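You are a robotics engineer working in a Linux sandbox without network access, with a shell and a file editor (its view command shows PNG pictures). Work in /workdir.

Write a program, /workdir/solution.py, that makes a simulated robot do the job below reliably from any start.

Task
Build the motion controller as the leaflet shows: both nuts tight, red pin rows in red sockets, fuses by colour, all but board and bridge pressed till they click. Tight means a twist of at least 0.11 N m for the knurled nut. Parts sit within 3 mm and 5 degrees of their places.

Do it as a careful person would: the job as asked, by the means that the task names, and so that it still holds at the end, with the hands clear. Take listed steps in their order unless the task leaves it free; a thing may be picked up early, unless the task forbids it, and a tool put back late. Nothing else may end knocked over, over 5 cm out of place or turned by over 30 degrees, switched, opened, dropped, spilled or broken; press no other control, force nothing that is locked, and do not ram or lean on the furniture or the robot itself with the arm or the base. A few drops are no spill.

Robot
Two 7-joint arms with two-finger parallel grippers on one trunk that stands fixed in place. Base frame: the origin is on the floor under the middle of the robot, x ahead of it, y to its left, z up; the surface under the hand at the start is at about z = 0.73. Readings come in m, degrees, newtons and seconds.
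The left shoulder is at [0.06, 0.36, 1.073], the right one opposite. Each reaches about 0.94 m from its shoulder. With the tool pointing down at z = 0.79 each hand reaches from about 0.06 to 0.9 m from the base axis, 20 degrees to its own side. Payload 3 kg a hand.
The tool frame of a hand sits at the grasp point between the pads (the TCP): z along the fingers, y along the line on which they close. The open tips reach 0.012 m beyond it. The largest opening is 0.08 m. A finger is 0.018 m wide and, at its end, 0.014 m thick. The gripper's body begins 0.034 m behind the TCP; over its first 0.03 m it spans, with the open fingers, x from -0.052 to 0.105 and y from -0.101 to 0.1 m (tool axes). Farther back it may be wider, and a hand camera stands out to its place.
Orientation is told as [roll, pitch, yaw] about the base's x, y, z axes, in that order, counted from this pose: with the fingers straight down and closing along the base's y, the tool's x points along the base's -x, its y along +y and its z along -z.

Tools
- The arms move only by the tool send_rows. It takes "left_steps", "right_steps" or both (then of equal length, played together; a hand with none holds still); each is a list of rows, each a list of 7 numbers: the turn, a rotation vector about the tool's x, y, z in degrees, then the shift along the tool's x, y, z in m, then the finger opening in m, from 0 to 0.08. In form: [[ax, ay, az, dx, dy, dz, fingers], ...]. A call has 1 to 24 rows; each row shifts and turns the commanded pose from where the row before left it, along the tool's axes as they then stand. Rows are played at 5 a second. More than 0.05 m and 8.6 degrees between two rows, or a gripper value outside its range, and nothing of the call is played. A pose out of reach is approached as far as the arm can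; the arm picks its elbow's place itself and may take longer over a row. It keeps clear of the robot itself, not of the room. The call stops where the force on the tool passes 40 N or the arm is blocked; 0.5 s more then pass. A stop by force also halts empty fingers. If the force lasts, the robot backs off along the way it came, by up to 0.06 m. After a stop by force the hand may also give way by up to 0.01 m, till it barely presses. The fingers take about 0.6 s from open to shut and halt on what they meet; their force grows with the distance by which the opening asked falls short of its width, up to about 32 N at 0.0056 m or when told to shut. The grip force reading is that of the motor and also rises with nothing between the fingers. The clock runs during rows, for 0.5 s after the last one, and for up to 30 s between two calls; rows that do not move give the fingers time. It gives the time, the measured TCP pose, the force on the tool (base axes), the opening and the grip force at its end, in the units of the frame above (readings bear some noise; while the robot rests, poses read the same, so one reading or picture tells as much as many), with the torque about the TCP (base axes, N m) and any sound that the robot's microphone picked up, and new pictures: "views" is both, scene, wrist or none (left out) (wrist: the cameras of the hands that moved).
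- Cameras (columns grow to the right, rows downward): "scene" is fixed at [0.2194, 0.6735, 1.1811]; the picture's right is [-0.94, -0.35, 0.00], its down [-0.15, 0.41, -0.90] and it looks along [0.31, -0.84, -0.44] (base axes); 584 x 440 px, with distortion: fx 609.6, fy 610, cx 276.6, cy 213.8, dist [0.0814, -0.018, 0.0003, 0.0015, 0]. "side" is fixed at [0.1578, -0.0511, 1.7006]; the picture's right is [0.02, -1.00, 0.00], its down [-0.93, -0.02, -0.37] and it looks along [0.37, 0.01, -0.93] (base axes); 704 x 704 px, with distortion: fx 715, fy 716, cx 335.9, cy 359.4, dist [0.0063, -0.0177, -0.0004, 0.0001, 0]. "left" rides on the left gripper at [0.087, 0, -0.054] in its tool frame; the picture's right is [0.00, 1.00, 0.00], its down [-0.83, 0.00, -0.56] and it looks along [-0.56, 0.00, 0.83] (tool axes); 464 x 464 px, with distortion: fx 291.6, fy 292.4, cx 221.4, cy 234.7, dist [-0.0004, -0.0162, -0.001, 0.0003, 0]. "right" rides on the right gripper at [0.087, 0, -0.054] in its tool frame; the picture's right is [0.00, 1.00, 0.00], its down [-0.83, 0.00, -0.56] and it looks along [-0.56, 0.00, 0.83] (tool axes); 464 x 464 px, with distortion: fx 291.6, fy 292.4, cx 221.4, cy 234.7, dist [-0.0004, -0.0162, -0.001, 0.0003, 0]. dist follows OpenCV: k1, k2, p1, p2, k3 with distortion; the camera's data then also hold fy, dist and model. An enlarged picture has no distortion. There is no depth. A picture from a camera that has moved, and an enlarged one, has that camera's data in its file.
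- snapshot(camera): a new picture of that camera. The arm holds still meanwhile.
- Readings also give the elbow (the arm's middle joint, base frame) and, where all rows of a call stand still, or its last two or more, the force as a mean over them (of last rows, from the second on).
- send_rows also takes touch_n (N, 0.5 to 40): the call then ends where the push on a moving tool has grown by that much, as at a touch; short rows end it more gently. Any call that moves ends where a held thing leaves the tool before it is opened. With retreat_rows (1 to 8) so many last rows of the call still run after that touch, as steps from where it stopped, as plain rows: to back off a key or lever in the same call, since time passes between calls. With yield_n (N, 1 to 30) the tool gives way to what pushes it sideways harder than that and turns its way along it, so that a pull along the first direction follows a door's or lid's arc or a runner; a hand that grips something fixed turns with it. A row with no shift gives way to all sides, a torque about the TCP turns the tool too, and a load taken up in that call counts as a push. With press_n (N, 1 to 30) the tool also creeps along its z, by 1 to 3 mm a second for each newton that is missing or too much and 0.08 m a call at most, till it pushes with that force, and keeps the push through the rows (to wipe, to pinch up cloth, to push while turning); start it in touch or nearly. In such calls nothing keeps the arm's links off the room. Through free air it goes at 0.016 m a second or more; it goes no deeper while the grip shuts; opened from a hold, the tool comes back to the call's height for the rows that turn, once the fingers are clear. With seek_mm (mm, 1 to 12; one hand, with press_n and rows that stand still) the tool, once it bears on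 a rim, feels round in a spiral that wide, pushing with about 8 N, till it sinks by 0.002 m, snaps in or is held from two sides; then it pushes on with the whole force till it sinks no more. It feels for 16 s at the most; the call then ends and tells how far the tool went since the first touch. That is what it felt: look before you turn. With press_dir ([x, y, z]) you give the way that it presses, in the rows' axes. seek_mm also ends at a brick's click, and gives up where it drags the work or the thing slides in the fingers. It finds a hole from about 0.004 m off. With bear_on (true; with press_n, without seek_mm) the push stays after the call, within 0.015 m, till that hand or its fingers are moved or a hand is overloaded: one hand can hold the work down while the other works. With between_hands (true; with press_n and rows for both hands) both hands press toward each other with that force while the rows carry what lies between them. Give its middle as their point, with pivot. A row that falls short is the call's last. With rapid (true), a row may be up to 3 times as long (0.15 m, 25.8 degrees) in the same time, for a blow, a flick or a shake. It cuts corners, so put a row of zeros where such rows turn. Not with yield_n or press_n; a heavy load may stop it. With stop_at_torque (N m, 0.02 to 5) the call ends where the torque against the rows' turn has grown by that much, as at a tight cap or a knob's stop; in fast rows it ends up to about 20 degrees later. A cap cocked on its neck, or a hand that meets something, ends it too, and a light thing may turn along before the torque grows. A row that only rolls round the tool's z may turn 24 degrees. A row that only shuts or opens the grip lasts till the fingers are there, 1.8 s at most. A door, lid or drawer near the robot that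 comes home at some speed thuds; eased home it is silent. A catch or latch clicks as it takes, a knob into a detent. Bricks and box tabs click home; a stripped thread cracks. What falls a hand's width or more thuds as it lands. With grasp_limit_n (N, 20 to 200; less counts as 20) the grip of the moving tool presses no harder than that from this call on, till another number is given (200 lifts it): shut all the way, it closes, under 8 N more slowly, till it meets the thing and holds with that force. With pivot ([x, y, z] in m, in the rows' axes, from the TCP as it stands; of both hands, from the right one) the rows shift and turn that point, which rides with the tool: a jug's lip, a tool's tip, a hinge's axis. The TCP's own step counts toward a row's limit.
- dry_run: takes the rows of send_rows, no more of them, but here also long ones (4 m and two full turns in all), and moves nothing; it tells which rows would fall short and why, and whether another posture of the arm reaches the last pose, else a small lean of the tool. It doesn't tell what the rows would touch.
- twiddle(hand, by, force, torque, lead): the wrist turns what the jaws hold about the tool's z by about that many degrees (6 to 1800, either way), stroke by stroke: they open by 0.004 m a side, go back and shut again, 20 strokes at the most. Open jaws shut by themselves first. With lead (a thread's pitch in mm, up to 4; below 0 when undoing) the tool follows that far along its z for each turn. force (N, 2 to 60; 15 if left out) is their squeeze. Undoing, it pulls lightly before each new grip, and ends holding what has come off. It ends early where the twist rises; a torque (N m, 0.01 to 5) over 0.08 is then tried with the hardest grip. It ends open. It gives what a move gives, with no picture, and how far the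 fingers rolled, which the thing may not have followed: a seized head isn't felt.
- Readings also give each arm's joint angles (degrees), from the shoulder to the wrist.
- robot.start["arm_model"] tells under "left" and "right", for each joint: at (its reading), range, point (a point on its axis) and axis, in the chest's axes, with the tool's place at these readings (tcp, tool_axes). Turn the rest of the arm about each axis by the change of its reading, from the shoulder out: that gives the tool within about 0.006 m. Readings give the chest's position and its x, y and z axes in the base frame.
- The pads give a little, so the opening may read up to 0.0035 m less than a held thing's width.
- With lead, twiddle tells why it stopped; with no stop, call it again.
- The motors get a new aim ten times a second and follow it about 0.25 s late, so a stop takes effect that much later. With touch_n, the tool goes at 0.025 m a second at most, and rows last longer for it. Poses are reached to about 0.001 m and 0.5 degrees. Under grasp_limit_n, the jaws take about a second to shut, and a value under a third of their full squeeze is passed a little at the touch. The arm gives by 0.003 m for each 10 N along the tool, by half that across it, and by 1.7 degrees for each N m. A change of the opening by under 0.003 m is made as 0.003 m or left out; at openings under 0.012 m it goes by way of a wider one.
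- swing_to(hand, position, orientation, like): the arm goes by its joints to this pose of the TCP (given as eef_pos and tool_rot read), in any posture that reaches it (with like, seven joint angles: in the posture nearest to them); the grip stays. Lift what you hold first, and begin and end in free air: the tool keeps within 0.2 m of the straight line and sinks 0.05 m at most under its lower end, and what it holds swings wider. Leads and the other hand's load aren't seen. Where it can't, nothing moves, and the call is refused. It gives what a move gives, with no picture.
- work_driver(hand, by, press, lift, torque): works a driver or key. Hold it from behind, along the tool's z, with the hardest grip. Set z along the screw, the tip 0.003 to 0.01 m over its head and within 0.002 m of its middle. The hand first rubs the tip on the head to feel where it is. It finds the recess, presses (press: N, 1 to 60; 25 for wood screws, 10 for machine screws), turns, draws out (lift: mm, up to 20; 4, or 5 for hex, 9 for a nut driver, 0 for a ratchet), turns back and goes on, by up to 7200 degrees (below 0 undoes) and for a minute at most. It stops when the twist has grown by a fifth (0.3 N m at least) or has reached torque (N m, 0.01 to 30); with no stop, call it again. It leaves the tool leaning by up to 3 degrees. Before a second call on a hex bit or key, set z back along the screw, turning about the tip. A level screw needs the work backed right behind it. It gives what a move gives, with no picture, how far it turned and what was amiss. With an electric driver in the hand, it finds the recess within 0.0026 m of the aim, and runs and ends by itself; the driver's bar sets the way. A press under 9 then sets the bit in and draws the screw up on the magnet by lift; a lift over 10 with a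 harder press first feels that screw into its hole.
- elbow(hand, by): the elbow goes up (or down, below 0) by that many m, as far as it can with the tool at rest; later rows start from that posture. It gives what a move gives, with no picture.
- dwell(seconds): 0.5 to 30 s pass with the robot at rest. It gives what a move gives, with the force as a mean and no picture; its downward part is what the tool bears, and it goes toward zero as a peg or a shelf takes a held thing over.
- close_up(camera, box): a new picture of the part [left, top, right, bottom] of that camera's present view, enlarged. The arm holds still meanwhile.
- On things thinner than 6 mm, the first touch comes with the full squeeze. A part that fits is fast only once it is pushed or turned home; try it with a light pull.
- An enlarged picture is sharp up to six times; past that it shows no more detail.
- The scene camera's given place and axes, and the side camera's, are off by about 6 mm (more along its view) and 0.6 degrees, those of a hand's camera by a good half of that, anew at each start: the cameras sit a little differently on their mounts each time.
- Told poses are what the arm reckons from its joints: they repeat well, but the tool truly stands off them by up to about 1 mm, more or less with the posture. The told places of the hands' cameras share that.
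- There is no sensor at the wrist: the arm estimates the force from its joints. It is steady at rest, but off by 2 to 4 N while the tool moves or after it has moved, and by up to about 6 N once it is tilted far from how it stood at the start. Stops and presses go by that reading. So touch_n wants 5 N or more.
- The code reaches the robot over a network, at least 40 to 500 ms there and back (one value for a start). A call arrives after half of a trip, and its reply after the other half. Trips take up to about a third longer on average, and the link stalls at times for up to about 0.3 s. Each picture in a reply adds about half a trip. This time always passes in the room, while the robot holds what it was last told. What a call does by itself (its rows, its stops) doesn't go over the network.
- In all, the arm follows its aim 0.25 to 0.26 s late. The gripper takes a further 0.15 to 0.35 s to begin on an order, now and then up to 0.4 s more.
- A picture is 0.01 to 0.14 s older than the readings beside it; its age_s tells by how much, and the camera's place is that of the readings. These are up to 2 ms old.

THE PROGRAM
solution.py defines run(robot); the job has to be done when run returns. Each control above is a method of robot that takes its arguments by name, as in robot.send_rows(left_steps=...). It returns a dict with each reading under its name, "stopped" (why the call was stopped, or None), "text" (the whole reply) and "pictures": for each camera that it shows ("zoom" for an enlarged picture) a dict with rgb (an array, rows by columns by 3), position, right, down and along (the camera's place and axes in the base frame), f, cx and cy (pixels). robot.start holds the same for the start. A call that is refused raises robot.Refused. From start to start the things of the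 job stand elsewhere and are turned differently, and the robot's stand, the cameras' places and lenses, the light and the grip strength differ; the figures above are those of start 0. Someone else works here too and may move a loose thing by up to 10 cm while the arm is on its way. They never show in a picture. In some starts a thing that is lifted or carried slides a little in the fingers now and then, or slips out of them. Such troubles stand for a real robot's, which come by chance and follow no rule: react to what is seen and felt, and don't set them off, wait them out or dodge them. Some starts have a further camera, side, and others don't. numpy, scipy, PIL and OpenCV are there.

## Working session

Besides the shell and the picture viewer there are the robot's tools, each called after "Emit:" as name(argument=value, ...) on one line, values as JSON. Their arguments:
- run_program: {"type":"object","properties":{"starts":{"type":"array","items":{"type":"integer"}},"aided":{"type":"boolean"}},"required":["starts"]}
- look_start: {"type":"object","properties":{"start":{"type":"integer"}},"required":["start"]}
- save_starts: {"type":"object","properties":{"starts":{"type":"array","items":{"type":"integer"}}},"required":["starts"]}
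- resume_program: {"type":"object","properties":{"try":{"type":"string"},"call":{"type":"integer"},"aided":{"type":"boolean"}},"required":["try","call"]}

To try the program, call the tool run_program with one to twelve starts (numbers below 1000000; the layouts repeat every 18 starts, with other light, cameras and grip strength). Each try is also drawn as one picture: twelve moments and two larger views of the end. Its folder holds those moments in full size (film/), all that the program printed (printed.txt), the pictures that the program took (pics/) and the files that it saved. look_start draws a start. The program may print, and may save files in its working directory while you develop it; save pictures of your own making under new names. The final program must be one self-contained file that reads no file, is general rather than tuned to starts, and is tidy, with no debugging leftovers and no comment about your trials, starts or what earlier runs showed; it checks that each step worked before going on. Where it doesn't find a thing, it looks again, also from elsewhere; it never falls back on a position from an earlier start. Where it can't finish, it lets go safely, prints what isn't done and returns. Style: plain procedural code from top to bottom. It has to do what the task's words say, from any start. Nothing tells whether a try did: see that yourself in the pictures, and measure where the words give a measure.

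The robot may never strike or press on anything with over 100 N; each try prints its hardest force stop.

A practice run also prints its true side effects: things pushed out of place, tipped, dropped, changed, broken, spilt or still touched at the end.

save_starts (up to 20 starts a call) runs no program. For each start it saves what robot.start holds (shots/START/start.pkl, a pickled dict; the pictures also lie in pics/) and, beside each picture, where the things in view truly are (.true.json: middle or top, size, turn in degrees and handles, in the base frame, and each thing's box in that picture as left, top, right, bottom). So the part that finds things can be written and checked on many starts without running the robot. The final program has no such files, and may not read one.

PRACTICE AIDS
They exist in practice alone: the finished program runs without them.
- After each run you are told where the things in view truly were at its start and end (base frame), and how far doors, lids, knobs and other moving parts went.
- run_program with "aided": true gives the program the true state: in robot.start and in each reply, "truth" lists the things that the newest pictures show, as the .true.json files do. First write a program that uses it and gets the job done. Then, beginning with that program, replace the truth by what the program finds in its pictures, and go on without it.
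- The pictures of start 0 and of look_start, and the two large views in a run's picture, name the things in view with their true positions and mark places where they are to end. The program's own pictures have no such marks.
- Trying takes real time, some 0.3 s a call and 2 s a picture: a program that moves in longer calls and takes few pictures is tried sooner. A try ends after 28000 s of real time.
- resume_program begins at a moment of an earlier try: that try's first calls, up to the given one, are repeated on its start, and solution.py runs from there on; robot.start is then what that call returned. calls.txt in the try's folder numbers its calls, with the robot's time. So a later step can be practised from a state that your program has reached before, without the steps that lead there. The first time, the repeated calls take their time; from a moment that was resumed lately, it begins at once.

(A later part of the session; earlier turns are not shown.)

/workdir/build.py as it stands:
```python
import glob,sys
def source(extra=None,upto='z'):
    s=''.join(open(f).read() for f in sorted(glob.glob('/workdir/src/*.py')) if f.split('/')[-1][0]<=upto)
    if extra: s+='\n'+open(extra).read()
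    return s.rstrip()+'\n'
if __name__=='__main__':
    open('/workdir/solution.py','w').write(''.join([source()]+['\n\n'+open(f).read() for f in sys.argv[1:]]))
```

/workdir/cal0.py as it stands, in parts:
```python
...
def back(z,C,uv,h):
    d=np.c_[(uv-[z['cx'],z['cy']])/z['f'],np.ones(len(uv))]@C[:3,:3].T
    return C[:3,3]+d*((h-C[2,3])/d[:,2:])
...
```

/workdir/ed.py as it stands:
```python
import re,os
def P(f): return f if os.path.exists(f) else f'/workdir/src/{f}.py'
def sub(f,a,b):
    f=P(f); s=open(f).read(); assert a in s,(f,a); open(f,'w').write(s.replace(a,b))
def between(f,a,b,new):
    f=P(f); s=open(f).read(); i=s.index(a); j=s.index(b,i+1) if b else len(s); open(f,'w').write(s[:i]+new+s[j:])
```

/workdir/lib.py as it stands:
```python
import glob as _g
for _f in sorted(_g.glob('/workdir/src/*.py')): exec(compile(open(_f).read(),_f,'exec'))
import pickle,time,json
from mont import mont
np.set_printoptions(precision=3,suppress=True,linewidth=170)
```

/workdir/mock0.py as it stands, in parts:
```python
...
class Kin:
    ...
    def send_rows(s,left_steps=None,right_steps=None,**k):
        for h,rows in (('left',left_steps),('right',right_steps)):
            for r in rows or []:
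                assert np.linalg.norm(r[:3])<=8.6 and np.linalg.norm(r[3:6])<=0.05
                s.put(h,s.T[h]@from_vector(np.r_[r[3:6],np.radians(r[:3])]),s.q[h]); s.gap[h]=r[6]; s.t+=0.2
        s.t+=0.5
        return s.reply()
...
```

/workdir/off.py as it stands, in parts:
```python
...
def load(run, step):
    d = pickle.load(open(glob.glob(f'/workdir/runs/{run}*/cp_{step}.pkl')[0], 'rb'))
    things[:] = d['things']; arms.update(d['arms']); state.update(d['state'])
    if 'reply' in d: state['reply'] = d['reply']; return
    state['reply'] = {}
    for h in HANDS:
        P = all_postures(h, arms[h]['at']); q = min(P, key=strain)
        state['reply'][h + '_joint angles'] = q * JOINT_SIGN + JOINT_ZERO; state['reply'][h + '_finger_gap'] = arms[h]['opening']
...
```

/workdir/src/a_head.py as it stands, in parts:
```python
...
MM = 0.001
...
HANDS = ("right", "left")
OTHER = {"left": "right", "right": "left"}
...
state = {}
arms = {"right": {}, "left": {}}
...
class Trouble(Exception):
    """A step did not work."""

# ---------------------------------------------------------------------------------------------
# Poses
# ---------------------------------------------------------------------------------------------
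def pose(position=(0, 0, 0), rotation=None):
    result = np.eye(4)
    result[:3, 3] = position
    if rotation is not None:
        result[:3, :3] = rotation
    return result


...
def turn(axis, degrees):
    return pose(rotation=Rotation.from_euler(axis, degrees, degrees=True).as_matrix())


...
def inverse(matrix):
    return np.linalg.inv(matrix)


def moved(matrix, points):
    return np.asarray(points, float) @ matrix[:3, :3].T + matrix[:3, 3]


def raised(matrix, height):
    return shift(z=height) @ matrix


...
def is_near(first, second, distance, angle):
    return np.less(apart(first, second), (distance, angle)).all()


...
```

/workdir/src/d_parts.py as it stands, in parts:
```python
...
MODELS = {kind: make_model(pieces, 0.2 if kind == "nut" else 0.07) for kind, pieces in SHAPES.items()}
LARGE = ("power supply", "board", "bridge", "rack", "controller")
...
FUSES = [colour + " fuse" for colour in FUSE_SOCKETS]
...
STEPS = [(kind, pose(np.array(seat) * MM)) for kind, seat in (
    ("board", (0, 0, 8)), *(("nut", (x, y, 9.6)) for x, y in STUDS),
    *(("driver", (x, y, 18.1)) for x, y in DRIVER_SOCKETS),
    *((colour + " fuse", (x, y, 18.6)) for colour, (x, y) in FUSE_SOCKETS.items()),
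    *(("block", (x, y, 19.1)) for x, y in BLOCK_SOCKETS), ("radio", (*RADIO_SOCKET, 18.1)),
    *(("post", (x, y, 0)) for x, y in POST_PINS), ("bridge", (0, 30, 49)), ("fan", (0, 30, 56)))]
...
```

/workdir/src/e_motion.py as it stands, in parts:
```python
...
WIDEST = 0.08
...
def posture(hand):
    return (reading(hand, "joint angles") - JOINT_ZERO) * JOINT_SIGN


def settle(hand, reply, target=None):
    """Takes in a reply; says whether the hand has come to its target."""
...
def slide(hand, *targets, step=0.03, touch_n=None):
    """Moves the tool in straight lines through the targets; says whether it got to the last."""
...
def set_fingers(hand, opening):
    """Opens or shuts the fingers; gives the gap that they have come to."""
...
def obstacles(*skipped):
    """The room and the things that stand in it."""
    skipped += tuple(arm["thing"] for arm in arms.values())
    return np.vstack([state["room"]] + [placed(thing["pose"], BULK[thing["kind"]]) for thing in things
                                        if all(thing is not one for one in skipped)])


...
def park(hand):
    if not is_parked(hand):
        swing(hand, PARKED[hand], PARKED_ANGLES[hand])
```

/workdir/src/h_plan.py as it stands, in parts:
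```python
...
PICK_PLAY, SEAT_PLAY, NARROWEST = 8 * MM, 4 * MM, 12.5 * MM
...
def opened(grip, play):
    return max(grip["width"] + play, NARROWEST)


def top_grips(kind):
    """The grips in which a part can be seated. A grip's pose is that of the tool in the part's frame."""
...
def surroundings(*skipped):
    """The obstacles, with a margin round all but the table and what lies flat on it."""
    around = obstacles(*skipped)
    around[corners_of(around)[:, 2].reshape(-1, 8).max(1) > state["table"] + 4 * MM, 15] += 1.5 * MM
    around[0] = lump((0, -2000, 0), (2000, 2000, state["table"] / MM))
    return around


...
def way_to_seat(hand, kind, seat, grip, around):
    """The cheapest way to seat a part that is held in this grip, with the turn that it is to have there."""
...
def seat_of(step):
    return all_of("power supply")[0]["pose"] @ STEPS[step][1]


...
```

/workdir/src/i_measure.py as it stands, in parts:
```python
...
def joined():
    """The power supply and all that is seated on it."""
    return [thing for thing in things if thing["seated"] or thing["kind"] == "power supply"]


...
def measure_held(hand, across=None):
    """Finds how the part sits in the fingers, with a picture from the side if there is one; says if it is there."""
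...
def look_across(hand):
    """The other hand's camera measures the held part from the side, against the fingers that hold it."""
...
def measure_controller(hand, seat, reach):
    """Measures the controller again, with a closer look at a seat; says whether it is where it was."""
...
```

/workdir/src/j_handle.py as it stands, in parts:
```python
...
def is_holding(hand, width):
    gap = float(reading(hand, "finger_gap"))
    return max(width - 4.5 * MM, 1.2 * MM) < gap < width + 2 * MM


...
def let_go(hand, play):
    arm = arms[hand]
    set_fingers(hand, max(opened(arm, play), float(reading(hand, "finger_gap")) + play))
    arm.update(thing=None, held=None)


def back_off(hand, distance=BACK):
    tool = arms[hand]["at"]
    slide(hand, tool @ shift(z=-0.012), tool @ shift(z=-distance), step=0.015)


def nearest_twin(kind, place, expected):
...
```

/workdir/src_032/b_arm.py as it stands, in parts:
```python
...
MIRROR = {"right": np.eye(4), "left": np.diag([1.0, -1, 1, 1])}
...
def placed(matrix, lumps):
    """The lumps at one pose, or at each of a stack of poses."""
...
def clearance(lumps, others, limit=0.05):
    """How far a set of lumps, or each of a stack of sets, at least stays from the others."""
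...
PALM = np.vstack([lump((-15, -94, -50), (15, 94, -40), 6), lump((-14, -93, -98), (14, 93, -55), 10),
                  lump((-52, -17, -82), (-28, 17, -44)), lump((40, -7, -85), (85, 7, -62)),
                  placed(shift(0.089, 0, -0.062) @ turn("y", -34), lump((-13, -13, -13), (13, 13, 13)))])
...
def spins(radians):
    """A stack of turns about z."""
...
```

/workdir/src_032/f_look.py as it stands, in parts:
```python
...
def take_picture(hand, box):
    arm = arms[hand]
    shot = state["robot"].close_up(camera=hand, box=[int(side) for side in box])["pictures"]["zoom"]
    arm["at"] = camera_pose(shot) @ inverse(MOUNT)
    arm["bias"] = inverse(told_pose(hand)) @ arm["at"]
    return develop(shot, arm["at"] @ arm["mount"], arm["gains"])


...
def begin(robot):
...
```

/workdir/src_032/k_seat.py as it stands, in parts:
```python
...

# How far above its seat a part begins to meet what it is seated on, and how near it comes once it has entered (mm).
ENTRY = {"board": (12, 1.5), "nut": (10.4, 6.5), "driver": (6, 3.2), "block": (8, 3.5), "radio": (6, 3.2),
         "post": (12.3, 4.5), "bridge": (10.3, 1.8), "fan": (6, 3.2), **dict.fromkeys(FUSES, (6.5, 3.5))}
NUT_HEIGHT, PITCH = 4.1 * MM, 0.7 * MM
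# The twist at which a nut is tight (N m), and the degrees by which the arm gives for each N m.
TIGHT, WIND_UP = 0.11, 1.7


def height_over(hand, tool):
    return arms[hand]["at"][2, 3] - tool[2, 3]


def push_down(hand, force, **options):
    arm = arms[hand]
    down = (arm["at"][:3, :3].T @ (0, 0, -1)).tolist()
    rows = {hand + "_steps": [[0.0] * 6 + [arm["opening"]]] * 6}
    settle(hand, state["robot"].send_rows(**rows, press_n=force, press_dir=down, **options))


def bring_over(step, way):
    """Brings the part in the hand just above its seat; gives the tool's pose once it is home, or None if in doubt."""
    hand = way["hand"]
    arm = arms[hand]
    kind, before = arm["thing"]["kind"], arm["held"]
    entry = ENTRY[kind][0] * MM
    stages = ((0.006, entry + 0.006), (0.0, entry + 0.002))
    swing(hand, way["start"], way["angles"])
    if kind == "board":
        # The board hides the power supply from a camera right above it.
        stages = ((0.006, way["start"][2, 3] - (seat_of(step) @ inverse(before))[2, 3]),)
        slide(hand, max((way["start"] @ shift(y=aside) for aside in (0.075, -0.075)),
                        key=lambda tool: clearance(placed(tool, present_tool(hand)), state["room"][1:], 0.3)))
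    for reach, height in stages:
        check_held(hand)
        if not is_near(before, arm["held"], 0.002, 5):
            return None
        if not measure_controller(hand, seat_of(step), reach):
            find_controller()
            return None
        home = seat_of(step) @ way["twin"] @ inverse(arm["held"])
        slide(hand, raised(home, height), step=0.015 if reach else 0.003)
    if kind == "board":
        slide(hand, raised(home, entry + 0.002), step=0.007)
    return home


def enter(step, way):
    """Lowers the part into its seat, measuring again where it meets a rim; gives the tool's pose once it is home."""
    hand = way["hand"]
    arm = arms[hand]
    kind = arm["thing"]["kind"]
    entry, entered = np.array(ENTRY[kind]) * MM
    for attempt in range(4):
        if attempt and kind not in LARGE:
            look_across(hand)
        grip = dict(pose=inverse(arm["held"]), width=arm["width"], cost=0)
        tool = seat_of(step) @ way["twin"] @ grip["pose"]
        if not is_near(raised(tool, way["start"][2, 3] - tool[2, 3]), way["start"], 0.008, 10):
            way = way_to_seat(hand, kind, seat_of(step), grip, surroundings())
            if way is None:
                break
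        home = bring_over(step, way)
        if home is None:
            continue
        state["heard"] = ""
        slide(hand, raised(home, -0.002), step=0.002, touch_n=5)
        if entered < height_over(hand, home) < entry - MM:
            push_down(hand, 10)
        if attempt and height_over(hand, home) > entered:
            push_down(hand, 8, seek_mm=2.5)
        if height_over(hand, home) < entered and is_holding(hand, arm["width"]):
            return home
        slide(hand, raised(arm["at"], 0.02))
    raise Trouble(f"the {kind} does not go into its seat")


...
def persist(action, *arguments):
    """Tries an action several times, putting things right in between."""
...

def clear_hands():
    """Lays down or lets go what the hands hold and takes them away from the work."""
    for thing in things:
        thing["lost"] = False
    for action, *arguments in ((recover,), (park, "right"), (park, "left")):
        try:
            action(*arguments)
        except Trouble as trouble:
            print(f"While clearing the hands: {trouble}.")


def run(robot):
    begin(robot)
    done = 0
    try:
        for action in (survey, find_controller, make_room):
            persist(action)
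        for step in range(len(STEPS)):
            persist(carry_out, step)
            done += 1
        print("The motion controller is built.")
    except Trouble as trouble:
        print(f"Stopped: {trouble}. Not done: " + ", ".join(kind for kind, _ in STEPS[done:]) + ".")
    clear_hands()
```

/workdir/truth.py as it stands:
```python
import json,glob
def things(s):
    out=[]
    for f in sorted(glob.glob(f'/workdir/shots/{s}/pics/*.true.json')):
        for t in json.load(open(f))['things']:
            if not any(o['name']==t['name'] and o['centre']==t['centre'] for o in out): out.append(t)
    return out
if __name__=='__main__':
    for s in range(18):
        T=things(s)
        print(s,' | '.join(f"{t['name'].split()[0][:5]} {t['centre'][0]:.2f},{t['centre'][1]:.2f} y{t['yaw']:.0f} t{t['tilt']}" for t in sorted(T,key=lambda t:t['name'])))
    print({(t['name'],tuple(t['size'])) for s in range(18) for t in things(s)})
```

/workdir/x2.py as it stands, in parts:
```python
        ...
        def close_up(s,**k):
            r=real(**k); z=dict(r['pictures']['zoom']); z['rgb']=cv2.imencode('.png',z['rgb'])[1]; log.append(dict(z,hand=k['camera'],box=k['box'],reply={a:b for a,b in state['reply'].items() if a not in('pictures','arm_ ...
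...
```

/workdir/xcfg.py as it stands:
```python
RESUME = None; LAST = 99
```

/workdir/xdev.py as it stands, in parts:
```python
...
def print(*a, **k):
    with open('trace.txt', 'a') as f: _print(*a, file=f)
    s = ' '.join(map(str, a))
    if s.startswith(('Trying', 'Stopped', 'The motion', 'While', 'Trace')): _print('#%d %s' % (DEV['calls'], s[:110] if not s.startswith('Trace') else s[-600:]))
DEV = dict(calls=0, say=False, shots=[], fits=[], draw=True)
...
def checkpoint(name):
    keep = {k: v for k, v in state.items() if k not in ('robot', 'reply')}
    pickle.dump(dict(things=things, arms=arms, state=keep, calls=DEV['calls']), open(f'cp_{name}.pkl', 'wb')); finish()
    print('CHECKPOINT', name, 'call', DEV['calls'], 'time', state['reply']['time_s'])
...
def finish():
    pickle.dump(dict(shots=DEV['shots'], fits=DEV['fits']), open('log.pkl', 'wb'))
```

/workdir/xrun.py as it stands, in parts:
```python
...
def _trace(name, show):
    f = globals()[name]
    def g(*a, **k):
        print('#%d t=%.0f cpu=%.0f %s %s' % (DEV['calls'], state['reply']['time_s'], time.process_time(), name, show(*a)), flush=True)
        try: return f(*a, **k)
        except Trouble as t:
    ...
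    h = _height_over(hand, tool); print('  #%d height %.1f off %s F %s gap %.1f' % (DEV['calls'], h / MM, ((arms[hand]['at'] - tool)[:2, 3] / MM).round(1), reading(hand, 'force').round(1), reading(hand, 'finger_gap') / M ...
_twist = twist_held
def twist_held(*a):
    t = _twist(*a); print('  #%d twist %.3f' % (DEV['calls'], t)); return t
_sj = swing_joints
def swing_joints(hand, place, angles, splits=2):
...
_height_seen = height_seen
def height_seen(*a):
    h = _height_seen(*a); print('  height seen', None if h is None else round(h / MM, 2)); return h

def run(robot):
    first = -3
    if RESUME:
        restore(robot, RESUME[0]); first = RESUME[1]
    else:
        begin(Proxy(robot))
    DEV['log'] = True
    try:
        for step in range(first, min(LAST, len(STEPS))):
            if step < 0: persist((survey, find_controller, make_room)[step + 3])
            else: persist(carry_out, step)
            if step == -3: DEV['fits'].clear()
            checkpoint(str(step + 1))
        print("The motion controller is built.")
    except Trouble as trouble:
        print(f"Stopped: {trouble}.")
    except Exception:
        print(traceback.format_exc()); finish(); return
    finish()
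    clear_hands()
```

```bash
cd /workdir && export OMP_NUM_THREADS=1 && python3 - <<'EOF'
import pickle,numpy as np
for n in range(18):
    try: d=pickle.load(open(f'v/lay{n}.pkl','rb'))
    except Exception as e: print(n,e); continue
    w=d['wall'][0]; A=w[3:12].reshape(3,3); p=w[:3]+A[:,1]*w[13]
    near=sorted([(round(float(pp[1,3]),3),k,round(float(pp[0,3]),2)) for k,pp in d['things']])[:3]
    print(n,w[13].round(4),p.round(4),np.degrees(np.arctan2(A[1,0],A[0,0])).round(2),near)
EOF
```

```text
0 0.14 [ 0.5   -0.548  1.   ] 0.0 [(-0.43, 'fan', 0.52), (-0.391, 'red fuse', 0.58), (-0.346, 'radio', 0.39)]
1 0.14 [ 0.5001 -0.5976  1.    ] 0.36 [(-0.45, 'post', 0.49), (-0.439, 'red fuse', 0.64), (-0.438, 'radio', 0.33)]
2 0.14 [ 0.5   -0.548  1.   ] 0.0 [(-0.485, 'radio', 0.51), (-0.469, 'block', 0.45), (-0.46, 'red fuse', 0.55)]
3 0.14 [ 0.5  -0.55  1.  ] 0.0 [(-0.45, 'red fuse', 0.68), (-0.443, 'fan', 0.51), (-0.425, 'block', 0.79)]
4 0.14 [ 0.5  -0.55  1.  ] 0.0 [(-0.468, 'block', 0.47), (-0.438, 'block', 0.3), (-0.435, 'radio', 0.4)]
5 0.14 [ 0.5  -0.55  1.  ] 0.0 [(-0.502, 'radio', 0.41), (-0.494, 'block', 0.46), (-0.463, 'red fuse', 0.54)]
6 0.14 [ 0.5   -0.648  1.   ] 0.0 [(-0.582, 'block', 0.6), (-0.54, 'fan', 0.44), (-0.534, 'red fuse', 0.57)]
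7 0.14 [ 0.5   -0.598  1.   ] 0.0 [(-0.504, 'fan', 0.42), (-0.491, 'radio', 0.51), (-0.463, 'red fuse', 0.6)]
8 0.14 [ 0.5   -0.548  1.   ] 0.0 [(-0.49, 'block', 0.62), (-0.442, 'red fuse', 0.61), (-0.395, 'post', 0.48)]
9 0.14 [ 0.5   -0.546  1.   ] 0.0 [(-0.465, 'red fuse', 0.6), (-0.444, 'block', 0.53), (-0.427, 'block', 0.41)]
10 0.14 [ 0.5   -0.546  1.   ] 0.0 [(-0.458, 'red fuse', 0.76), (-0.443, 'fan', 0.56), (-0.411, 'radio', 0.65)]
11 0.14 [ 0.4999 -0.5462  1.    ] -0.36 [(-0.47, 'block', 0.37), (-0.466, 'fan', 0.58), (-0.424, 'block', 0.38)]
12 0.14 [ 0.5   -0.546  1.   ] 0.0 [(-0.481, 'radio', 0.27), (-0.463, 'red fuse', 0.46), (-0.447, 'nut', 0.37)]
13 0.14 [ 0.5   -0.548  1.   ] 0.0 [(-0.478, 'red fuse', 0.75), (-0.471, 'block', 0.7), (-0.415, 'block', 0.62)]
14 0.14 [ 0.4999 -0.5464  1.    ] -0.31 [(-0.475, 'block', 0.66), (-0.439, 'fan', 0.47), (-0.39, 'red fuse', 0.66)]
15 0.14 [ 0.5   -0.548  1.   ] 0.0 [(-0.477, 'block', 0.55), (-0.451, 'red fuse', 0.65), (-0.399, 'fan', 0.45)]
16 0.14 [ 0.5001 -0.5996  1.    ] 0.32 [(-0.5, 'red fuse', 0.73), (-0.443, 'yellow fuse', 0.64), (-0.393, 'block', 0.49)]
17 0.14 [ 0.5   -0.548  1.   ] 0.0 [(-0.466, 'fan', 0.53), (-0.423, 'block', 0.34), (-0.388, 'block', 0.4)]
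```

```bash
cd /workdir && export OMP_NUM_THREADS=1 && python3 - <<'EOF'
import pickle,numpy as np
for n in range(18):
    d=pickle.load(open(f'v/lay{n}.pkl','rb'))
    w=d['wall'][0]
    if abs(w[13]-0.14)<1e-6:
        A=w[3:12].reshape(3,3); w[:3]+=A[:,1]*0.007; w[13]+=0.007
        pickle.dump(d,open(f'v/lay{n}.pkl','wb'))
EOF
(python3 t7.py 0 2 4 6 8 10 12 14 16 > v/pl0.txt 2>&1 &) ; (python3 t7.py 1 3 5 7 9 11 13 15 17 > v/pl1.txt 2>&1 &) ; cat e7.py | head -70
```

```text
def run(robot):
    begin(robot)
    for hand in HANDS:
        if arms[hand]["at"][2, 3] < 1.03: slide(hand, raised(arms[hand]["at"], 1.04 - arms[hand]["at"][2, 3]))
    pictures = tour((0, 0)); wall = find_wall(pictures)[0]; hand = 'right'
    face = lambda x: wall[1] + wall[13] + (x - wall[0]) * wall[6] / wall[3]
    state['room'] = np.vstack([TABLE, wall])
    park('left'); set_fingers(hand, 0)
    for x in (0.45, 0.62):
        tool = pose((x, face(x) + 0.07, 0.9)) @ turn('x', -55) @ hand_pose((0, 0, 0), 90)
        swing(hand, tool)
        slide(hand, shift(y=-0.12) @ tool, step=0.002, touch_n=6)
        tips = corners_of(placed(arms[hand]['at'], finger_lumps(0)))[:, 1].min()
        print('model face %.4f slope %.4f tips %.4f' % (face(x), wall[6], tips), reading(hand, 'force'), (state['reply']['stopped'] or '')[:50])
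        slide(hand, tool)
```

```bash
cd /workdir && cat e6.py | head -60; for r in 026_start5 027_start5; do echo == $r; cut -c1-420 runs/$r/printed.txt | tail -32; done
```

```text
def run(robot):
    restore(robot, '/workdir/runs/023_start5/cp_2.pkl')
    hand = 'right'; arm = arms[hand]
    arm['at'] = told_pose(hand) @ arm['bias']; arm['opening'] = 0.024
    nut = [t for t in all_of('nut') if not t['seated']][0]; nut['pose'] = seat_of(2)
    measure_controller(hand, seat_of(2), 0.004)
    twin = min([turn('z', 90), turn('z', -90)], key=lambda t: apart(seat_of(2) @ t @ top_grips('nut')[0]['pose'], arm['at'])[1])
    for depth in (4.1, 0, -2):
        tool = seat_of(2) @ raised(turn('z', 30) @ twin @ top_grips('nut')[0]['pose'], depth * MM)
        for tq in (0.13, 0.15, 0.17, 0.2):
            slide(hand, raised(tool, (4.1 - depth) * MM)); slide(hand, tool); t0 = state['reply']['time_s']
            r = robot.twiddle(hand=hand, by=25, force=60, torque=tq); settle(hand, r); arm['opening'] = float(reading(hand, 'finger_gap'))
            _print(depth, tq, (r['stopped'] or '')[:30], r.get('fingers rolled'), r.get('strokes'), round(r['time_s'] - t0), posture(hand)[6])
    tool = seat_of(2) @ raised(turn('z', 30) @ twin @ top_grips('nut')[0]['pose'], 4.1 * MM)
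    slide(hand, tool); set_fingers(hand, 0); _print(reading(hand, 'grasp_force'), reading(hand, 'force'))
    for k in range(7):
        settle(hand, robot.send_rows(right_steps=[[0, 0, 0, 0, 0, 0.0015, 0]] + [[0] * 7] * 2))
        _print('%.1f' % ((arm['at'] - tool)[2, 3] / MM), reading(hand, 'force'))
== 026_start5
closed T -0.175 sd 0.019 first4 -0.178 yaw 119.20
twisted T -0.117 sd 0.047 first4 -0.145 yaw 71.30
open T -0.141 sd 0.007 first4 -0.135 yaw 71.30
closed T -0.073 sd 0.016 first4 -0.068 yaw 119.50
twisted T -0.198 sd 0.039 first4 -0.227 yaw 71.22
open T -0.251 sd 0.006 first4 -0.253 yaw 71.30
closed T -0.126 sd 0.014 first4 -0.130 yaw 119.20
twisted T -0.082 sd 0.038 first4 -0.077 yaw 71.04
open T -0.139 sd 0.007 first4 -0.140 yaw 71.10
0.12 the twist at the wrist rose to the torque asked for 1.0 2 682.1 [ 0.2 -0.2 68.7]
0.15 None 40.0 1 688.7 [ 0.3  0.  29.1]
0.18 None 40.0 2 704.1 [ 0.2  0.  -9.8]
== 027_start5
4.1 0.13 the twist at the wrist rose to 14.0 2 14 54.9
4.1 0.15 the twist at the wrist rose to 14.0 2 14 54.1
4.1 0.17  25.0 1 6 62.6
4.1 0.2 the twist at the wrist rose to 15.0 2 14 57.7
0 0.13 the twist at the wrist rose to 14.0 2 13 53.9
0 0.15 the twist at the wrist rose to 1.0 2 12 42.3
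0 0.17 the twist at the wrist rose to 14.0 2 14 55.7
0 0.2  25.0 2 14 64.7
-2 0.13 the twist at the wrist rose to 13.0 2 13 55.7
-2 0.15 the twist at the wrist rose to 14.0 2 14 55.7
-2 0.17  25.0 2 15 69.4
-2 0.2 the twist at the wrist rose to 9.0 2 13 57.7
26.0 [-2.7 -0.1  0.3]
-0.1 [-3.1 -1.   3.4]
-0.1 [-4.8 -1.7  8.8]
-0.1 [-5.5 -2.3 11.6]
-0.6 [-6.  -2.4 15.5]
-2.0 [-5.5 -2.5 16.3]
-2.4 [-4.5 -1.9 18.3]
-2.4 [-5.7 -2.2 22.3]
```

```bash
cd /workdir && cat > p2.py <<'EOF'
from ed import *
between('k_seat', '# How far above its seat', 'def bring_over(', '''# How far above its seat a part begins to meet what it is seated on, and how near it comes once it has entered (mm).
ENTRY = {"board": (12, 1.5), "nut": (10.4, 6.5), "driver": (6, 3.2), "block": (8, 3.5), "radio": (6, 3.2),
         "post": (12.3, 4.5), "bridge": (10.3, 1.8), "fan": (6, 3.2), **dict.fromkeys(FUSES, (6.5, 3.5))}
SILENT = ("board", "bridge", "nut")
# How far above its seat a nut takes the thread, the thread's pitch, and the twist (N m) with which a nut is tried.
NUT_HEIGHT, PITCH, TIGHT = 4.4 * MM, 0.7 * MM, 0.13
ROLL = 24


def height_over(hand, tool):
    return arms[hand]["at"][2, 3] - tool[2, 3]


def has_clicked():
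    return "snap" in state["heard"] or "click" in state["heard"]


def push_down(hand, force, **options):
    arm = arms[hand]
    down = (arm["at"][:3, :3].T @ (0, 0, -1)).tolist()
    rows = {hand + "_steps": [[0.0] * 6 + [arm["opening"]]] * 8}
    settle(hand, state["robot"].send_rows(**rows, press_n=force, press_dir=down, **(options or dict(yield_n=2))))


''')
between('k_seat', 'def enter(', 'def height_seen(', '''def lower(hand, home, seeking):
    """Lowers the held part till it touches; once it is in the mouth of its seat, presses it with growing force."""
    kind = arms[hand]["thing"]["kind"]
    entry, entered = np.array(ENTRY[kind]) * MM
    state["heard"] = ""
    depth, step = (NUT_HEIGHT - MM, MM) if kind == "nut" else (-2 * MM, 2 * MM)
    slide(hand, raised(home, depth), step=step, touch_n=5)
    if seeking and height_over(hand, home) > entry - MM:
        push_down(hand, 8, seek_mm=2.5)
    for force in (8, 12) if kind in SILENT else (8, 14, 20, 27):
        if not has_clicked() and (entered if kind in SILENT else -2 * MM) < height_over(hand, home) < entry - MM:
            push_down(hand, force)
    if seeking and kind in SILENT and entered < height_over(hand, home) < entry - MM:
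        push_down(hand, 8, seek_mm=2.5)


def enter(step, way):
    """Puts the part in the hand into its seat, measuring again where it meets a rim; gives the way that was taken."""
    hand = way["hand"]
    arm = arms[hand]
    kind = arm["thing"]["kind"]
    park(OTHER[hand])
    for attempt in range(4):
        if attempt and kind not in LARGE:
            look_across(hand)
        grip = dict(pose=inverse(arm["held"]), width=arm["width"], cost=0)
        tool = seat_of(step) @ way["twin"] @ grip["pose"]
        if not is_near(raised(tool, way["start"][2, 3] - tool[2, 3]), way["start"], 0.008, 10):
            way = way_to_seat(hand, kind, seat_of(step), grip, surroundings())
            if way is None:
                break
        home = bring_over(step, way)
        if home is None:
            continue
        lower(hand, home, seeking=attempt > 0)
        if kind not in SILENT:
            if has_clicked():
                return way
            measure_held(hand)
        height = (arm["at"] @ arm["held"] - seat_of(step))[2, 3]
        if height < ENTRY[kind][1] * MM and is_holding(hand, arm["width"]):
            return way
        slide(hand, raised(arm["at"], 0.02))
    raise Trouble(f"the {kind} does not go into its seat")


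def press_on_top(hand, thing):
    """Presses a part that has been let go with the tips of the shut fingers, till it clicks."""
    top = moved(thing["pose"], (0, 0, MODELS[thing["kind"]]["high"][:, 2].max()))
    tool = pose(top, arms[hand]["at"][:3, :3])
    tool = pose(top - moved(tool, (0, 0, 6 * MM))) @ raised(tool, 6 * MM)
    set_fingers(hand, 0)
    slide(hand, raised(tool, 0.008))
    slide(hand, raised(tool, -0.002), step=0.002, touch_n=5)
    for force in (12, 18, 24, 30):
        if not has_clicked():
            push_down(hand, force)
    slide(hand, raised(tool, 0.025))
    set_fingers(hand, WIDEST / 3)


''')
between('k_seat', 'def twist_held(', '# ---------------------------------------------------------------------------------------------\n# The job', '''def free_rolls(hand, tool):
    """The rolls about its z (degrees) through which the hand can turn a nut, well within its wrist's range."""
    rolls = np.arange(-12, 13) * ROLL
    wrist = np.abs(posture(hand)[6] + MIRROR[hand][1, 1] * rolls)
    room = clearance(placed(tool @ spins(np.radians(rolls)), PALM), obstacles(*joined()))
    stretches = ndimage.label(((wrist < 125) & (room > 8 * MM)) | (np.abs(rolls) <= ROLL))[0]
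    free = stretches == stretches[rolls == 0]
    return np.sort(rolls[free][np.argsort(wrist[free])[:9]])


def stroke(hand, count):
    """The fingers shut, roll on by so many rows, open and roll back."""
    opening = arms[hand]["opening"]
    rows = [(0, 0)] + [(ROLL, 0)] * count + [(0, 0), (0, opening)] + [(-ROLL, opening)] * count
    reply = state["robot"].send_rows(**{hand + "_steps": [[0, 0, roll, 0, 0, 0, gap] for roll, gap in rows]})
    settle(hand, reply, arms[hand]["at"])
    if reply["stopped"]:
        set_fingers(hand, opening)


def is_tight(hand):
    """Whether the nut between the fingers holds against more than the twist that counts as tight."""
    opening = arms[hand]["opening"]
    reply = state["robot"].twiddle(hand=hand, by=30, force=60, torque=TIGHT)
    settle(hand, reply)
    set_fingers(hand, opening)
    return "torque asked for" in (reply["stopped"] or "")


def tighten(hand, thing, step, twin):
    """Runs the nut down its stud, stroke by stroke, till it is seen to be down and felt to be tight."""
    grip = raised(twin @ top_grips("nut")[0]["pose"], NUT_HEIGHT)
    slide(hand, seat_of(step) @ grip)
    rolls = free_rolls(hand, seat_of(step) @ grip)
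    middle = rolls[len(rolls) // 2]
    height = NUT_HEIGHT
    for _ in range(14):
        slide(hand, seat_of(step) @ grip @ turn("z", rolls[0]))
        for _ in range(int(np.clip(height / PITCH * 360 / np.ptp(rolls) + 2, 2, 5))):
            stroke(hand, len(rolls) - 1)
        grip, rolls, middle = grip @ turn("z", middle), rolls - middle, 0
        slide(hand, seat_of(step) @ grip)
        measure_controller(hand, seat_of(step), 0.004)
        thing["pose"] = seat_of(step)
        height = height_seen(hand, thing, (0.3, 0.3, 3, 0.2, 0.2, 0.1))
        if height is None:
            height = NUT_HEIGHT / 4
            if set_fingers(hand, 0) < 10 * MM:
                thing["lost"] = True
                raise Trouble("the nut has left its stud")
            set_fingers(hand, opened(arms[hand], PICK_PLAY))
        if height < 1.2 * MM:
            slide(hand, seat_of(step) @ grip)
            if is_tight(hand):
                return
    state["undone"].append("the tightening of a nut")


def is_home(hand, thing):
    """Whether a part that has been let go lies on its seat; one that clicks is pressed till it does."""
    if thing["kind"] in LARGE:
        height = height_seen(hand, thing, (0.5, 0.5, 3, 1, 1, 0.5))
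        return height is not None and height < 2 * MM
    if not has_clicked():
        press_on_top(hand, thing)
    return has_clicked()


def seat_part(step, way):
    hand = way["hand"]
    arm = arms[hand]
    thing = arm["thing"]
    kind = thing["kind"]
    way = enter(step, way)
    let_go(hand, PICK_PLAY if kind == "nut" else SEAT_PLAY)
    thing.update(pose=seat_of(step), lost=False)
    if kind == "nut":
        tighten(hand, thing, step, way["twin"])
    slide(hand, raised(arm["at"], 0.012), raised(arm["at"], 0.03), step=0.015)
    if kind != "nut" and not is_home(hand, thing):
        thing["lost"] = True
        raise Trouble(f"the {kind} is not home in its seat")
    thing["seated"] = True


''')
between('k_seat', 'def clear_hands(', None, '''def clear_hands():
    """Lays down what the hands still hold and takes them away from the work."""
    for hand in HANDS:
        for action in (lay_down, park) if arms[hand]["thing"] else (park,):
            try:
                action(hand)
            except Trouble as trouble:
                print(f"While clearing the hands: {trouble}.")
            if arms[hand]["thing"]:
                slide(hand, raised(arms[hand]["at"], state["table"] - arms[hand]["at"][2, 3]), touch_n=5)
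                let_go(hand, PICK_PLAY)
                back_off(hand)


def run(robot):
    begin(robot)
    done = 0
    try:
        for action in (survey, find_controller, make_room):
            persist(action)
        for step in range(len(STEPS)):
            persist(carry_out, step)
            done += 1
    except Trouble as trouble:
        print(f"Stopped: {trouble}.")
    clear_hands()
    undone = state["undone"] + [kind for kind, _ in STEPS[done:]]
    print("Not done: " + ", ".join(undone) + "." if undone else "The motion controller is built.")
''')
sub('f_look', '''    shot = state["robot"].close_up(camera=hand, box=[int(side) for side in box])["pictures"]["zoom"]
''', '''    reply = state["robot"].close_up(camera=hand, box=[int(side) for side in box])
    state["heard"] += str(reply.get("heard", ""))
    shot = reply["pictures"]["zoom"]
''')
between('xrun.py', '_twist = twist_held', '_sj = swing_joints', '''_tight = is_tight
def is_tight(*a):
    t = _tight(*a); print('  #%d tight %s' % (DEV['calls'], t)); return t
''')
sub('xrun.py', '''    except Trouble as trouble:
        print(f"Stopped: {trouble}.")
''', '''    except Trouble as trouble:
        print(f"Stopped: {trouble}."); checkpoint('stop')
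''')
sub('xrun.py', "print(traceback.format_exc()); finish(); return", "print(traceback.format_exc()); checkpoint('stop'); return")
sub('xrun.py', "def run(robot):", '''_recover = recover
def recover():
    if any(a['thing'] for a in arms.values()) or any(t['lost'] for t in things): checkpoint('r%d' % DEV['calls'])
    return _recover()
_trace('lay_down', lambda h: h)

def run(robot):''')
sub('xdev.py', "pickle.dump(dict(things=things, arms=arms, state=keep, calls=DEV['calls'])", "pickle.dump(dict(things=things, arms=arms, state=keep, calls=DEV['calls'], reply={k: v for k, v in state['reply'].items() if k != 'pictures'})")
EOF
python3 p2.py; cat > mk.sh <<'EOF'
#!/bin/bash
# mk.sh [RUN_startS CHECKPOINT [LAST [FIRST]]]: dev build
cd /workdir
if [ -n "$1" ] && [ "$1" != "-" ]; then
  d=runs/$1; echo "RESUME = ('/workdir/$d/cp_$2.pkl', ${4:-$2}); LAST = ${3:-99}" > xcfg.py
  grep "CHECKPOINT $2 " $d/trace.txt
else echo "RESUME = None; LAST = ${3:-99}" > xcfg.py; fi
python3 build.py xdev.py xcfg.py xrun.py
EOF
cat v/pl0.txt v/pl1.txt
```

```text
0: boa:R0 nut:R0 nut:R0 dri:R>4 dri:R>4 dri:L>4 dri:R>4 dri:R>3 dri:L>3 red:R>6 blu:mrL>6 yel:mrL>6(9s) blo:L>4 blo:L>4 [pos mr] blo:mrL>5(19s) rad:R4l18 pos:R2l15 pos:R0 bri:R1 fan:R2 82s
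1: early blu mr boa:R0 nut:R0 nut:mlR0 dri:R>3 dri:L>4 dri:R>4 dri:L>4 dri:R>3 dri:L>3 red:R>6 blu:R>6 yel:mrL>6 blo:L>4 blo:mrL>3 blo:mlL>4 rad:R5l33 pos:R1 pos:R0 bri:R0 fan:R4l15 64s
```

```bash
cd /workdir && cat > p3.py <<'EOF'
from ed import *
sub('k_seat', '''    tool = pose(top, arms[hand]["at"][:3, :3])
    tool = pose(top - moved(tool, (0, 0, 6 * MM))) @ raised(tool, 6 * MM)
''', '''    tool = arms[hand]["at"]
    lowest_tip = moved(tool, (np.clip(-50 * tool[2, 0], -6, 6) * MM, 0, 11.5 * MM))
    tool = pose(top - lowest_tip) @ tool
''')
between('k_seat', 'def free_rolls(', 'def is_tight(', '''def free_rolls(hand):
    """After how many rolls the hand is best placed to turn a nut, and how many rolls it then has to either side."""
    rolls = np.arange(-12, 13)
    wrist = np.abs(posture(hand)[6] + MIRROR[hand][1, 1] * ROLL * rolls)
    room = clearance(placed(arms[hand]["at"] @ spins(np.radians(ROLL * rolls)), PALM), obstacles(*joined()))
    stretches = ndimage.label(((wrist < 125) & (room > 8 * MM)) | (np.abs(rolls) <= 1))[0]
    free = stretches == stretches[rolls == 0]
    best = np.sort(rolls[free][np.argsort(wrist[free])[:9]])
    return int(best[len(best) // 2]), (len(best) - 1) // 2


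def roll(hand, rows):
    """Plays rows of a roll about the tool's z (-1, 0 or 1 steps) and an opening of the fingers."""
    steps = [[0, 0, ROLL * float(way), 0, 0, 0, opening] for way, opening in rows]
    settle(hand, state["robot"].send_rows(**{hand + "_steps": steps}))
    if state["reply"]["stopped"]:
        set_fingers(hand, arms[hand]["opening"])
    return not state["reply"]["stopped"]


''')
between('k_seat', 'def tighten(', 'def is_home(', '''def tighten(hand, thing, step, twin):
    """Runs the nut down its stud, stroke by stroke, till it is seen to be down and felt to be tight."""
    opening = arms[hand]["opening"]
    grip = raised(twin @ top_grips("nut")[0]["pose"], NUT_HEIGHT)
    slide(hand, seat_of(step) @ grip)
    middle, half = free_rolls(hand)
    roll(hand, [(np.sign(middle), opening)] * abs(middle) + [(0, opening)])
    grip = grip @ turn("z", ROLL * middle)
    back = [(-1, opening)] * half
    stroke = back + [(0, opening), (0, 0)] + [(1, 0)] * 2 * half + [(0, 0), (0, opening)] + back
    height = NUT_HEIGHT
    for _ in range(14):
        for _ in range(int(min(height / PITCH * 180 / (ROLL * half) + 2, 5))):
            if not is_near(arms[hand]["at"], seat_of(step) @ grip, MM, 5):
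                slide(hand, seat_of(step) @ grip)
            roll(hand, stroke)
        measure_controller(hand, seat_of(step), 0.004)
        thing["pose"] = seat_of(step)
        height = height_seen(hand, thing, (0.3, 0.3, 3, 0.2, 0.2, 0.1))
        slide(hand, seat_of(step) @ grip)
        if height is None:
            gap = set_fingers(hand, 0)
            set_fingers(hand, opening)
            if gap < 10 * MM:
                thing["lost"] = True
                raise Trouble("the nut has left its stud")
        height = max(height or 0, 0)
        if height < 1.2 * MM and is_tight(hand):
            return
    state["undone"].append("the tightening of a nut")


''')
sub('k_seat', '''        set_fingers(hand, arms[hand]["opening"])
    return not state["reply"]["stopped"]
''', '''        set_fingers(hand, arms[hand]["opening"])
''')
EOF
python3 p3.py; sleep 420; cat v/pl0.txt v/pl1.txt
```

```text
0: boa:R0 nut:R0 nut:R0 dri:R>4 dri:R>4 dri:L>4 dri:R>4 dri:R>3 dri:L>3 red:R>6 blu:mrL>6 yel:mrL>6(9s) blo:L>4 blo:L>4 [pos mr] blo:mrL>5(19s) rad:R4l18 pos:R2l15 pos:R0 bri:R1 fan:R2 82s
2: boa:L1 nut:R0 nut:R0 dri:L>4 dri:R>4 dri:L>4 dri:L>4 dri:L>3 dri:L>3 red:mrR>6 [pos mr] blu:mrL>6(19s) yel:R>7 blo:R>6 blo:R>4 blo:R>5 rad:mrR1 pos:R0 pos:L0 bri:L1 fan:R4l15 63s
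4: boa:R1 nut:R1 nut:R1 dri:L>3 dri:R>3 dri:L>5 dri:L>4 dri:L>3 dri:R>4 red:mrL>6 blu:mrL>6 yel:mrL>6 blo:R>5 blo:L>8 blo:mrR>3 rad:R3 pos:R3l15 pos:R2 bri:L1 fan:R2 53s
6: boa:R1 nut:R0 nut:R0 dri:L>5 dri:L>4 dri:L>4 dri:L>3 dri:L>3 dri:L>2 red:R>10l30 blu:mrL>5 yel:mrL>5 blo:R>8l30 blo:R>9l30 blo:mrL>3 rad:R2 pos:R4l30 pos:R2l15 bri:R1 fan:R2 33s
8: boa:L0 nut:R0 nut:R0 dri:R>3 dri:R>3 dri:R>7 dri:R>4 dri:R>3 dri:mrR>3 red:R>6 blu:mrL>6 yel:mrL>6 blo:R>6 blo:mrL>3 blo:mrL>4 rad:R1 pos:R2 pos:R0 bri:R1 fan:R3l15 63s
10: boa:L3l18 nut:R0 nut:R0 dri:L>4 dri:L>3 dri:L>5 dri:L>4 dri:L>3 dri:L>4 red:R>8 blu:mrL>6 yel:R>9l30 blo:R>4 blo:mrL>4(8s) blo:mrL>4 rad:R1 pos:R0 pos:R0 bri:R0 fan:R3l15 42s
12: boa:R0 nut:R1 nut:mrR0 dri:R>3 dri:L>3 dri:L>5 dri:R>5 dri:R>3 dri:R>3 red:R>7 blu:R1 yel:mrL>6 blo:R>4 blo:mrL>4 blo:mrL>4 rad:mrR1 pos:L3l15 pos:R2l15 bri:L2 fan:R2 65s
14: boa:L1 nut:R0 nut:R0 dri:L>3 dri:L>3 dri:R>6 dri:L>4 dri:mrL>3 dri:mlL>3 red:R>6 blu:mrL>6 yel:mrL>6 blo:R>3 blo:R>5 blo:mrR>3 rad:R2 pos:R1 pos:R1 bri:R1 fan:R2 54s
16: early dri mr early blo mr early fan mr boa:R0 nut:R0 nut:R0 dri:R>3 dri:R>4 dri:R>4 dri:L>5 dri:L>3 dri:L>3 red:mrL>6 blu:mrL>6 yel:R>6 blo:R>8 blo:R>5 blo:L>4 rad:R1 pos:R1 pos:R0 bri:R1 fan:R1 56s
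1: early blu mr boa:R0 nut:R0 nut:mlR0 dri:R>3 dri:L>4 dri:R>4 dri:L>4 dri:R>3 dri:L>3 red:R>6 blu:R>6 yel:mrL>6 blo:L>4 blo:mrL>3 blo:mlL>4 rad:R5l33 pos:R1 pos:R0 bri:R0 fan:R4l15 64s
3: boa:R1 nut:R0 nut:R0 dri:L>4 dri:L>4 dri:L>4 dri:L>5 dri:L>3 dri:L>3 red:mrL>6 blu:R>6 yel:R>8 blo:R>6 blo:mrL>3 blo:mlL>3 rad:R6l33 pos:R0 pos:R0 bri:L1 fan:R2 47s
5: boa:L1 nut:R1 nut:R1 dri:R>2 dri:R>3 dri:L>4 dri:R>4 dri:mrR>3 dri:mlR>3 red:mrL>6 blu:R>6 yel:R>6 blo:L>4 blo:mrL>4(9s) blo:mrL>4 rad:BLOCKEDBLOCKEDBLOCKEDNOPLAN pos:R0 pos:R0 bri:L1 fan:L4l15 72s
7: early dri mr boa:L1 nut:R1 nut:R0 dri:L>3 dri:R>3 dri:L>4 dri:R>4 dri:R>3 dri:R>4l15 red:mrR>6 blu:mrL>6 yel:mrL>6 blo:R>4 blo:L>3 blo:mrL>4 rad:R3 pos:R1 pos:R1 bri:R1 fan:R2 57s
9: [pos mr] [yel mr] [fan mr] early blu BLOCKED boa:L1 nut:R0 nut:R0 dri:L>6 dri:R>3 dri:L>4 dri:L>5 dri:L>3 dri:mrL>3(8s) [blo mr] [red BLOCKED] [red BLOCKED] [red BLOCKED] [blu BLOCKED] [red BLOCKED] [red BLOCKED] [red BLOCKED] [blu BLOCKED] [red BLOCKED] [red BLOCKED] [red BLOCKED] [blu BLOCKED] [red BLOCKED] [red BLOCKED] [red BLOCKED] [blu BLOCKED] [red BLOCKED] [red BLOCKED] [red BLOCKED] [blu BLOCKED] [red BLOCKED] [red BLOCKED] [red BLOCKED] [blu BLOCKED] [red BLOCKED] [red BLOCKED] [red BLOCKED] [blu BLOCKED] [red BLOCKED] [red BLOCKED] [red BLOCKED] [blu BLOCKED] red:BLOCKEDBLOCKEDBLOCKEDNOPLAN(15s) blu:BLOCKEDBLOCKEDBLOCKEDNOPLAN yel:L>6 blo:L>3 blo:mrL>3 blo:mrL>4 rad:R2 pos:R0 pos:R0 bri:R0 fan:R1 83s
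11: boa:R1 nut:R1 nut:R1 dri:L>3 dri:R>3 dri:R>5 dri:R>4 dri:R>3 dri:L>3 red:mrL>6 blu:mrL>6 yel:mrL>6 blo:mrL>3 [pos mr] blo:mrR>4(21s) blo:mrL>4 rad:R5l33 pos:L2l15 pos:L0 bri:L1 fan:R3 76s
13: early blu mr boa:R0 nut:R0 nut:R0 dri:L>3 dri:L>4 dri:L>5 dri:L>5 dri:L>5 dri:L>4 [blo mr] [yel mr] red:BLOCKEDBLOCKEDBLOCKEDNOPLAN(9s) blu:L>6 yel:L>5 blo:R>5 blo:L>3 blo:mrL>4 rad:R1 pos:R0 pos:R0 bri:R1 fan:R1 41s
15: boa:R1 nut:R0 nut:R0 dri:L>3 dri:L>3 dri:R>5 dri:L>4 dri:L>3 dri:mrL>3 red:mrL>6 blu:R>6 yel:mrL>6 blo:L>4 blo:mrL>2 blo:mrL>3 rad:R1 pos:R0 pos:R0 bri:R1 fan:R1 52s
```

```bash
cd /workdir && export OMP_NUM_THREADS=1 && tail -1 v/pl1.txt | cut -c1-400 && sed -n '/^def press_on_top/,/^def is_home/p' src/k_seat.py && ./mk.sh && python3 -c "
import solution" && python3 -m pyflakes solution.py 2>&1 | head
```

```text
17: early blu mr boa:R0 nut:R0 nut:R0 dri:R>3 dri:L>10 dri:L>4 dri:L>4 dri:R>4 dri:L>3 red:R>6 blu:L>6 yel:mrL>6(9s) blo:L>6 blo:R>7 blo:mrL>4 rad:R1 pos:L2l15 pos:R2l15 bri:R1 fan:mrR1 65s
def press_on_top(hand, thing):
    """Presses a part that has been let go with the tips of the shut fingers, till it clicks."""
    top = moved(thing["pose"], (0, 0, MODELS[thing["kind"]]["high"][:, 2].max()))
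    tool = arms[hand]["at"]
    lowest_tip = moved(tool, (np.clip(-50 * tool[2, 0], -6, 6) * MM, 0, 11.5 * MM))
    tool = pose(top - lowest_tip) @ tool
    set_fingers(hand, 0)
    slide(hand, raised(tool, 0.008))
    slide(hand, raised(tool, -0.002), step=0.002, touch_n=5)
    for force in (12, 18, 24, 30):
        if not has_clicked():
            push_down(hand, force)
    slide(hand, raised(tool, 0.025))
    set_fingers(hand, WIDEST / 3)


def height_seen(hand, thing, slack):
    """How far above its seat the camera sees a part that has been let go; None if it isn't seen there."""
    picture = look_at(hand, outline(thing["kind"], thing["pose"]), 0.006)
    candidates = [raised(thing["pose"], height * MM) for height in (0, 1.5, 3, 4.5)]
    fits = [identify([picture], thing, hand, [place], 0, slack) for place in candidates]
    place, score, _ = max(fits, key=lambda fit: fit[2])
    return place[2, 3] - thing["pose"][2, 3] if score > SURE else None


def free_rolls(hand):
    """After how many rolls the hand is best placed to turn a nut, and how many rolls it then has to either side."""
    rolls = np.arange(-12, 13)
    wrist = np.abs(posture(hand)[6] + MIRROR[hand][1, 1] * ROLL * rolls)
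    room = clearance(placed(arms[hand]["at"] @ spins(np.radians(ROLL * rolls)), PALM), obstacles(*joined()))
    stretches = ndimage.label(((wrist < 125) & (room > 8 * MM)) | (np.abs(rolls) <= 1))[0]
    free = stretches == stretches[rolls == 0]
    best = np.sort(rolls[free][np.argsort(wrist[free])[:9]])
    return int(best[len(best) // 2]), (len(best) - 1) // 2


def roll(hand, rows):
    """Plays rows of a roll about the tool's z (-1, 0 or 1 steps) and an opening of the fingers."""
    steps = [[0, 0, ROLL * float(way), 0, 0, 0, opening] for way, opening in rows]
    settle(hand, state["robot"].send_rows(**{hand + "_steps": steps}))
    if state["reply"]["stopped"]:
        set_fingers(hand, arms[hand]["opening"])


def is_tight(hand):
    """Whether the nut between the fingers holds against more than the twist that counts as tight."""
    opening = arms[hand]["opening"]
    reply = state["robot"].twiddle(hand=hand, by=30, force=60, torque=TIGHT)
    settle(hand, reply)
    set_fingers(hand, opening)
    return "torque asked for" in (reply["stopped"] or "")


def tighten(hand, thing, step, twin):
    """Runs the nut down its stud, stroke by stroke, till it is seen to be down and felt to be tight."""
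    opening = arms[hand]["opening"]
    grip = raised(twin @ top_grips("nut")[0]["pose"], NUT_HEIGHT)
    slide(hand, seat_of(step) @ grip)
    middle, half = free_rolls(hand)
    roll(hand, [(np.sign(middle), opening)] * abs(middle) + [(0, opening)])
    grip = grip @ turn("z", ROLL * middle)
    back = [(-1, opening)] * half
    stroke = back + [(0, opening), (0, 0)] + [(1, 0)] * 2 * half + [(0, 0), (0, opening)] + back
    height = NUT_HEIGHT
    for _ in range(14):
        for _ in range(int(min(height / PITCH * 180 / (ROLL * half) + 2, 5))):
            if not is_near(arms[hand]["at"], seat_of(step) @ grip, MM, 5):
                slide(hand, seat_of(step) @ grip)
            roll(hand, stroke)
        measure_controller(hand, seat_of(step), 0.004)
        thing["pose"] = seat_of(step)
        height = height_seen(hand, thing, (0.3, 0.3, 3, 0.2, 0.2, 0.1))
        slide(hand, seat_of(step) @ grip)
        if height is None:
            gap = set_fingers(hand, 0)
            set_fingers(hand, opening)
            if gap < 10 * MM:
                thing["lost"] = True
                raise Trouble("the nut has left its stud")
        height = max(height or 0, 0)
        if height < 1.2 * MM and is_tight(hand):
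            return
    state["undone"].append("the tightening of a nut")


def is_home(hand, thing):
python3.13: No module named pyflakes
```

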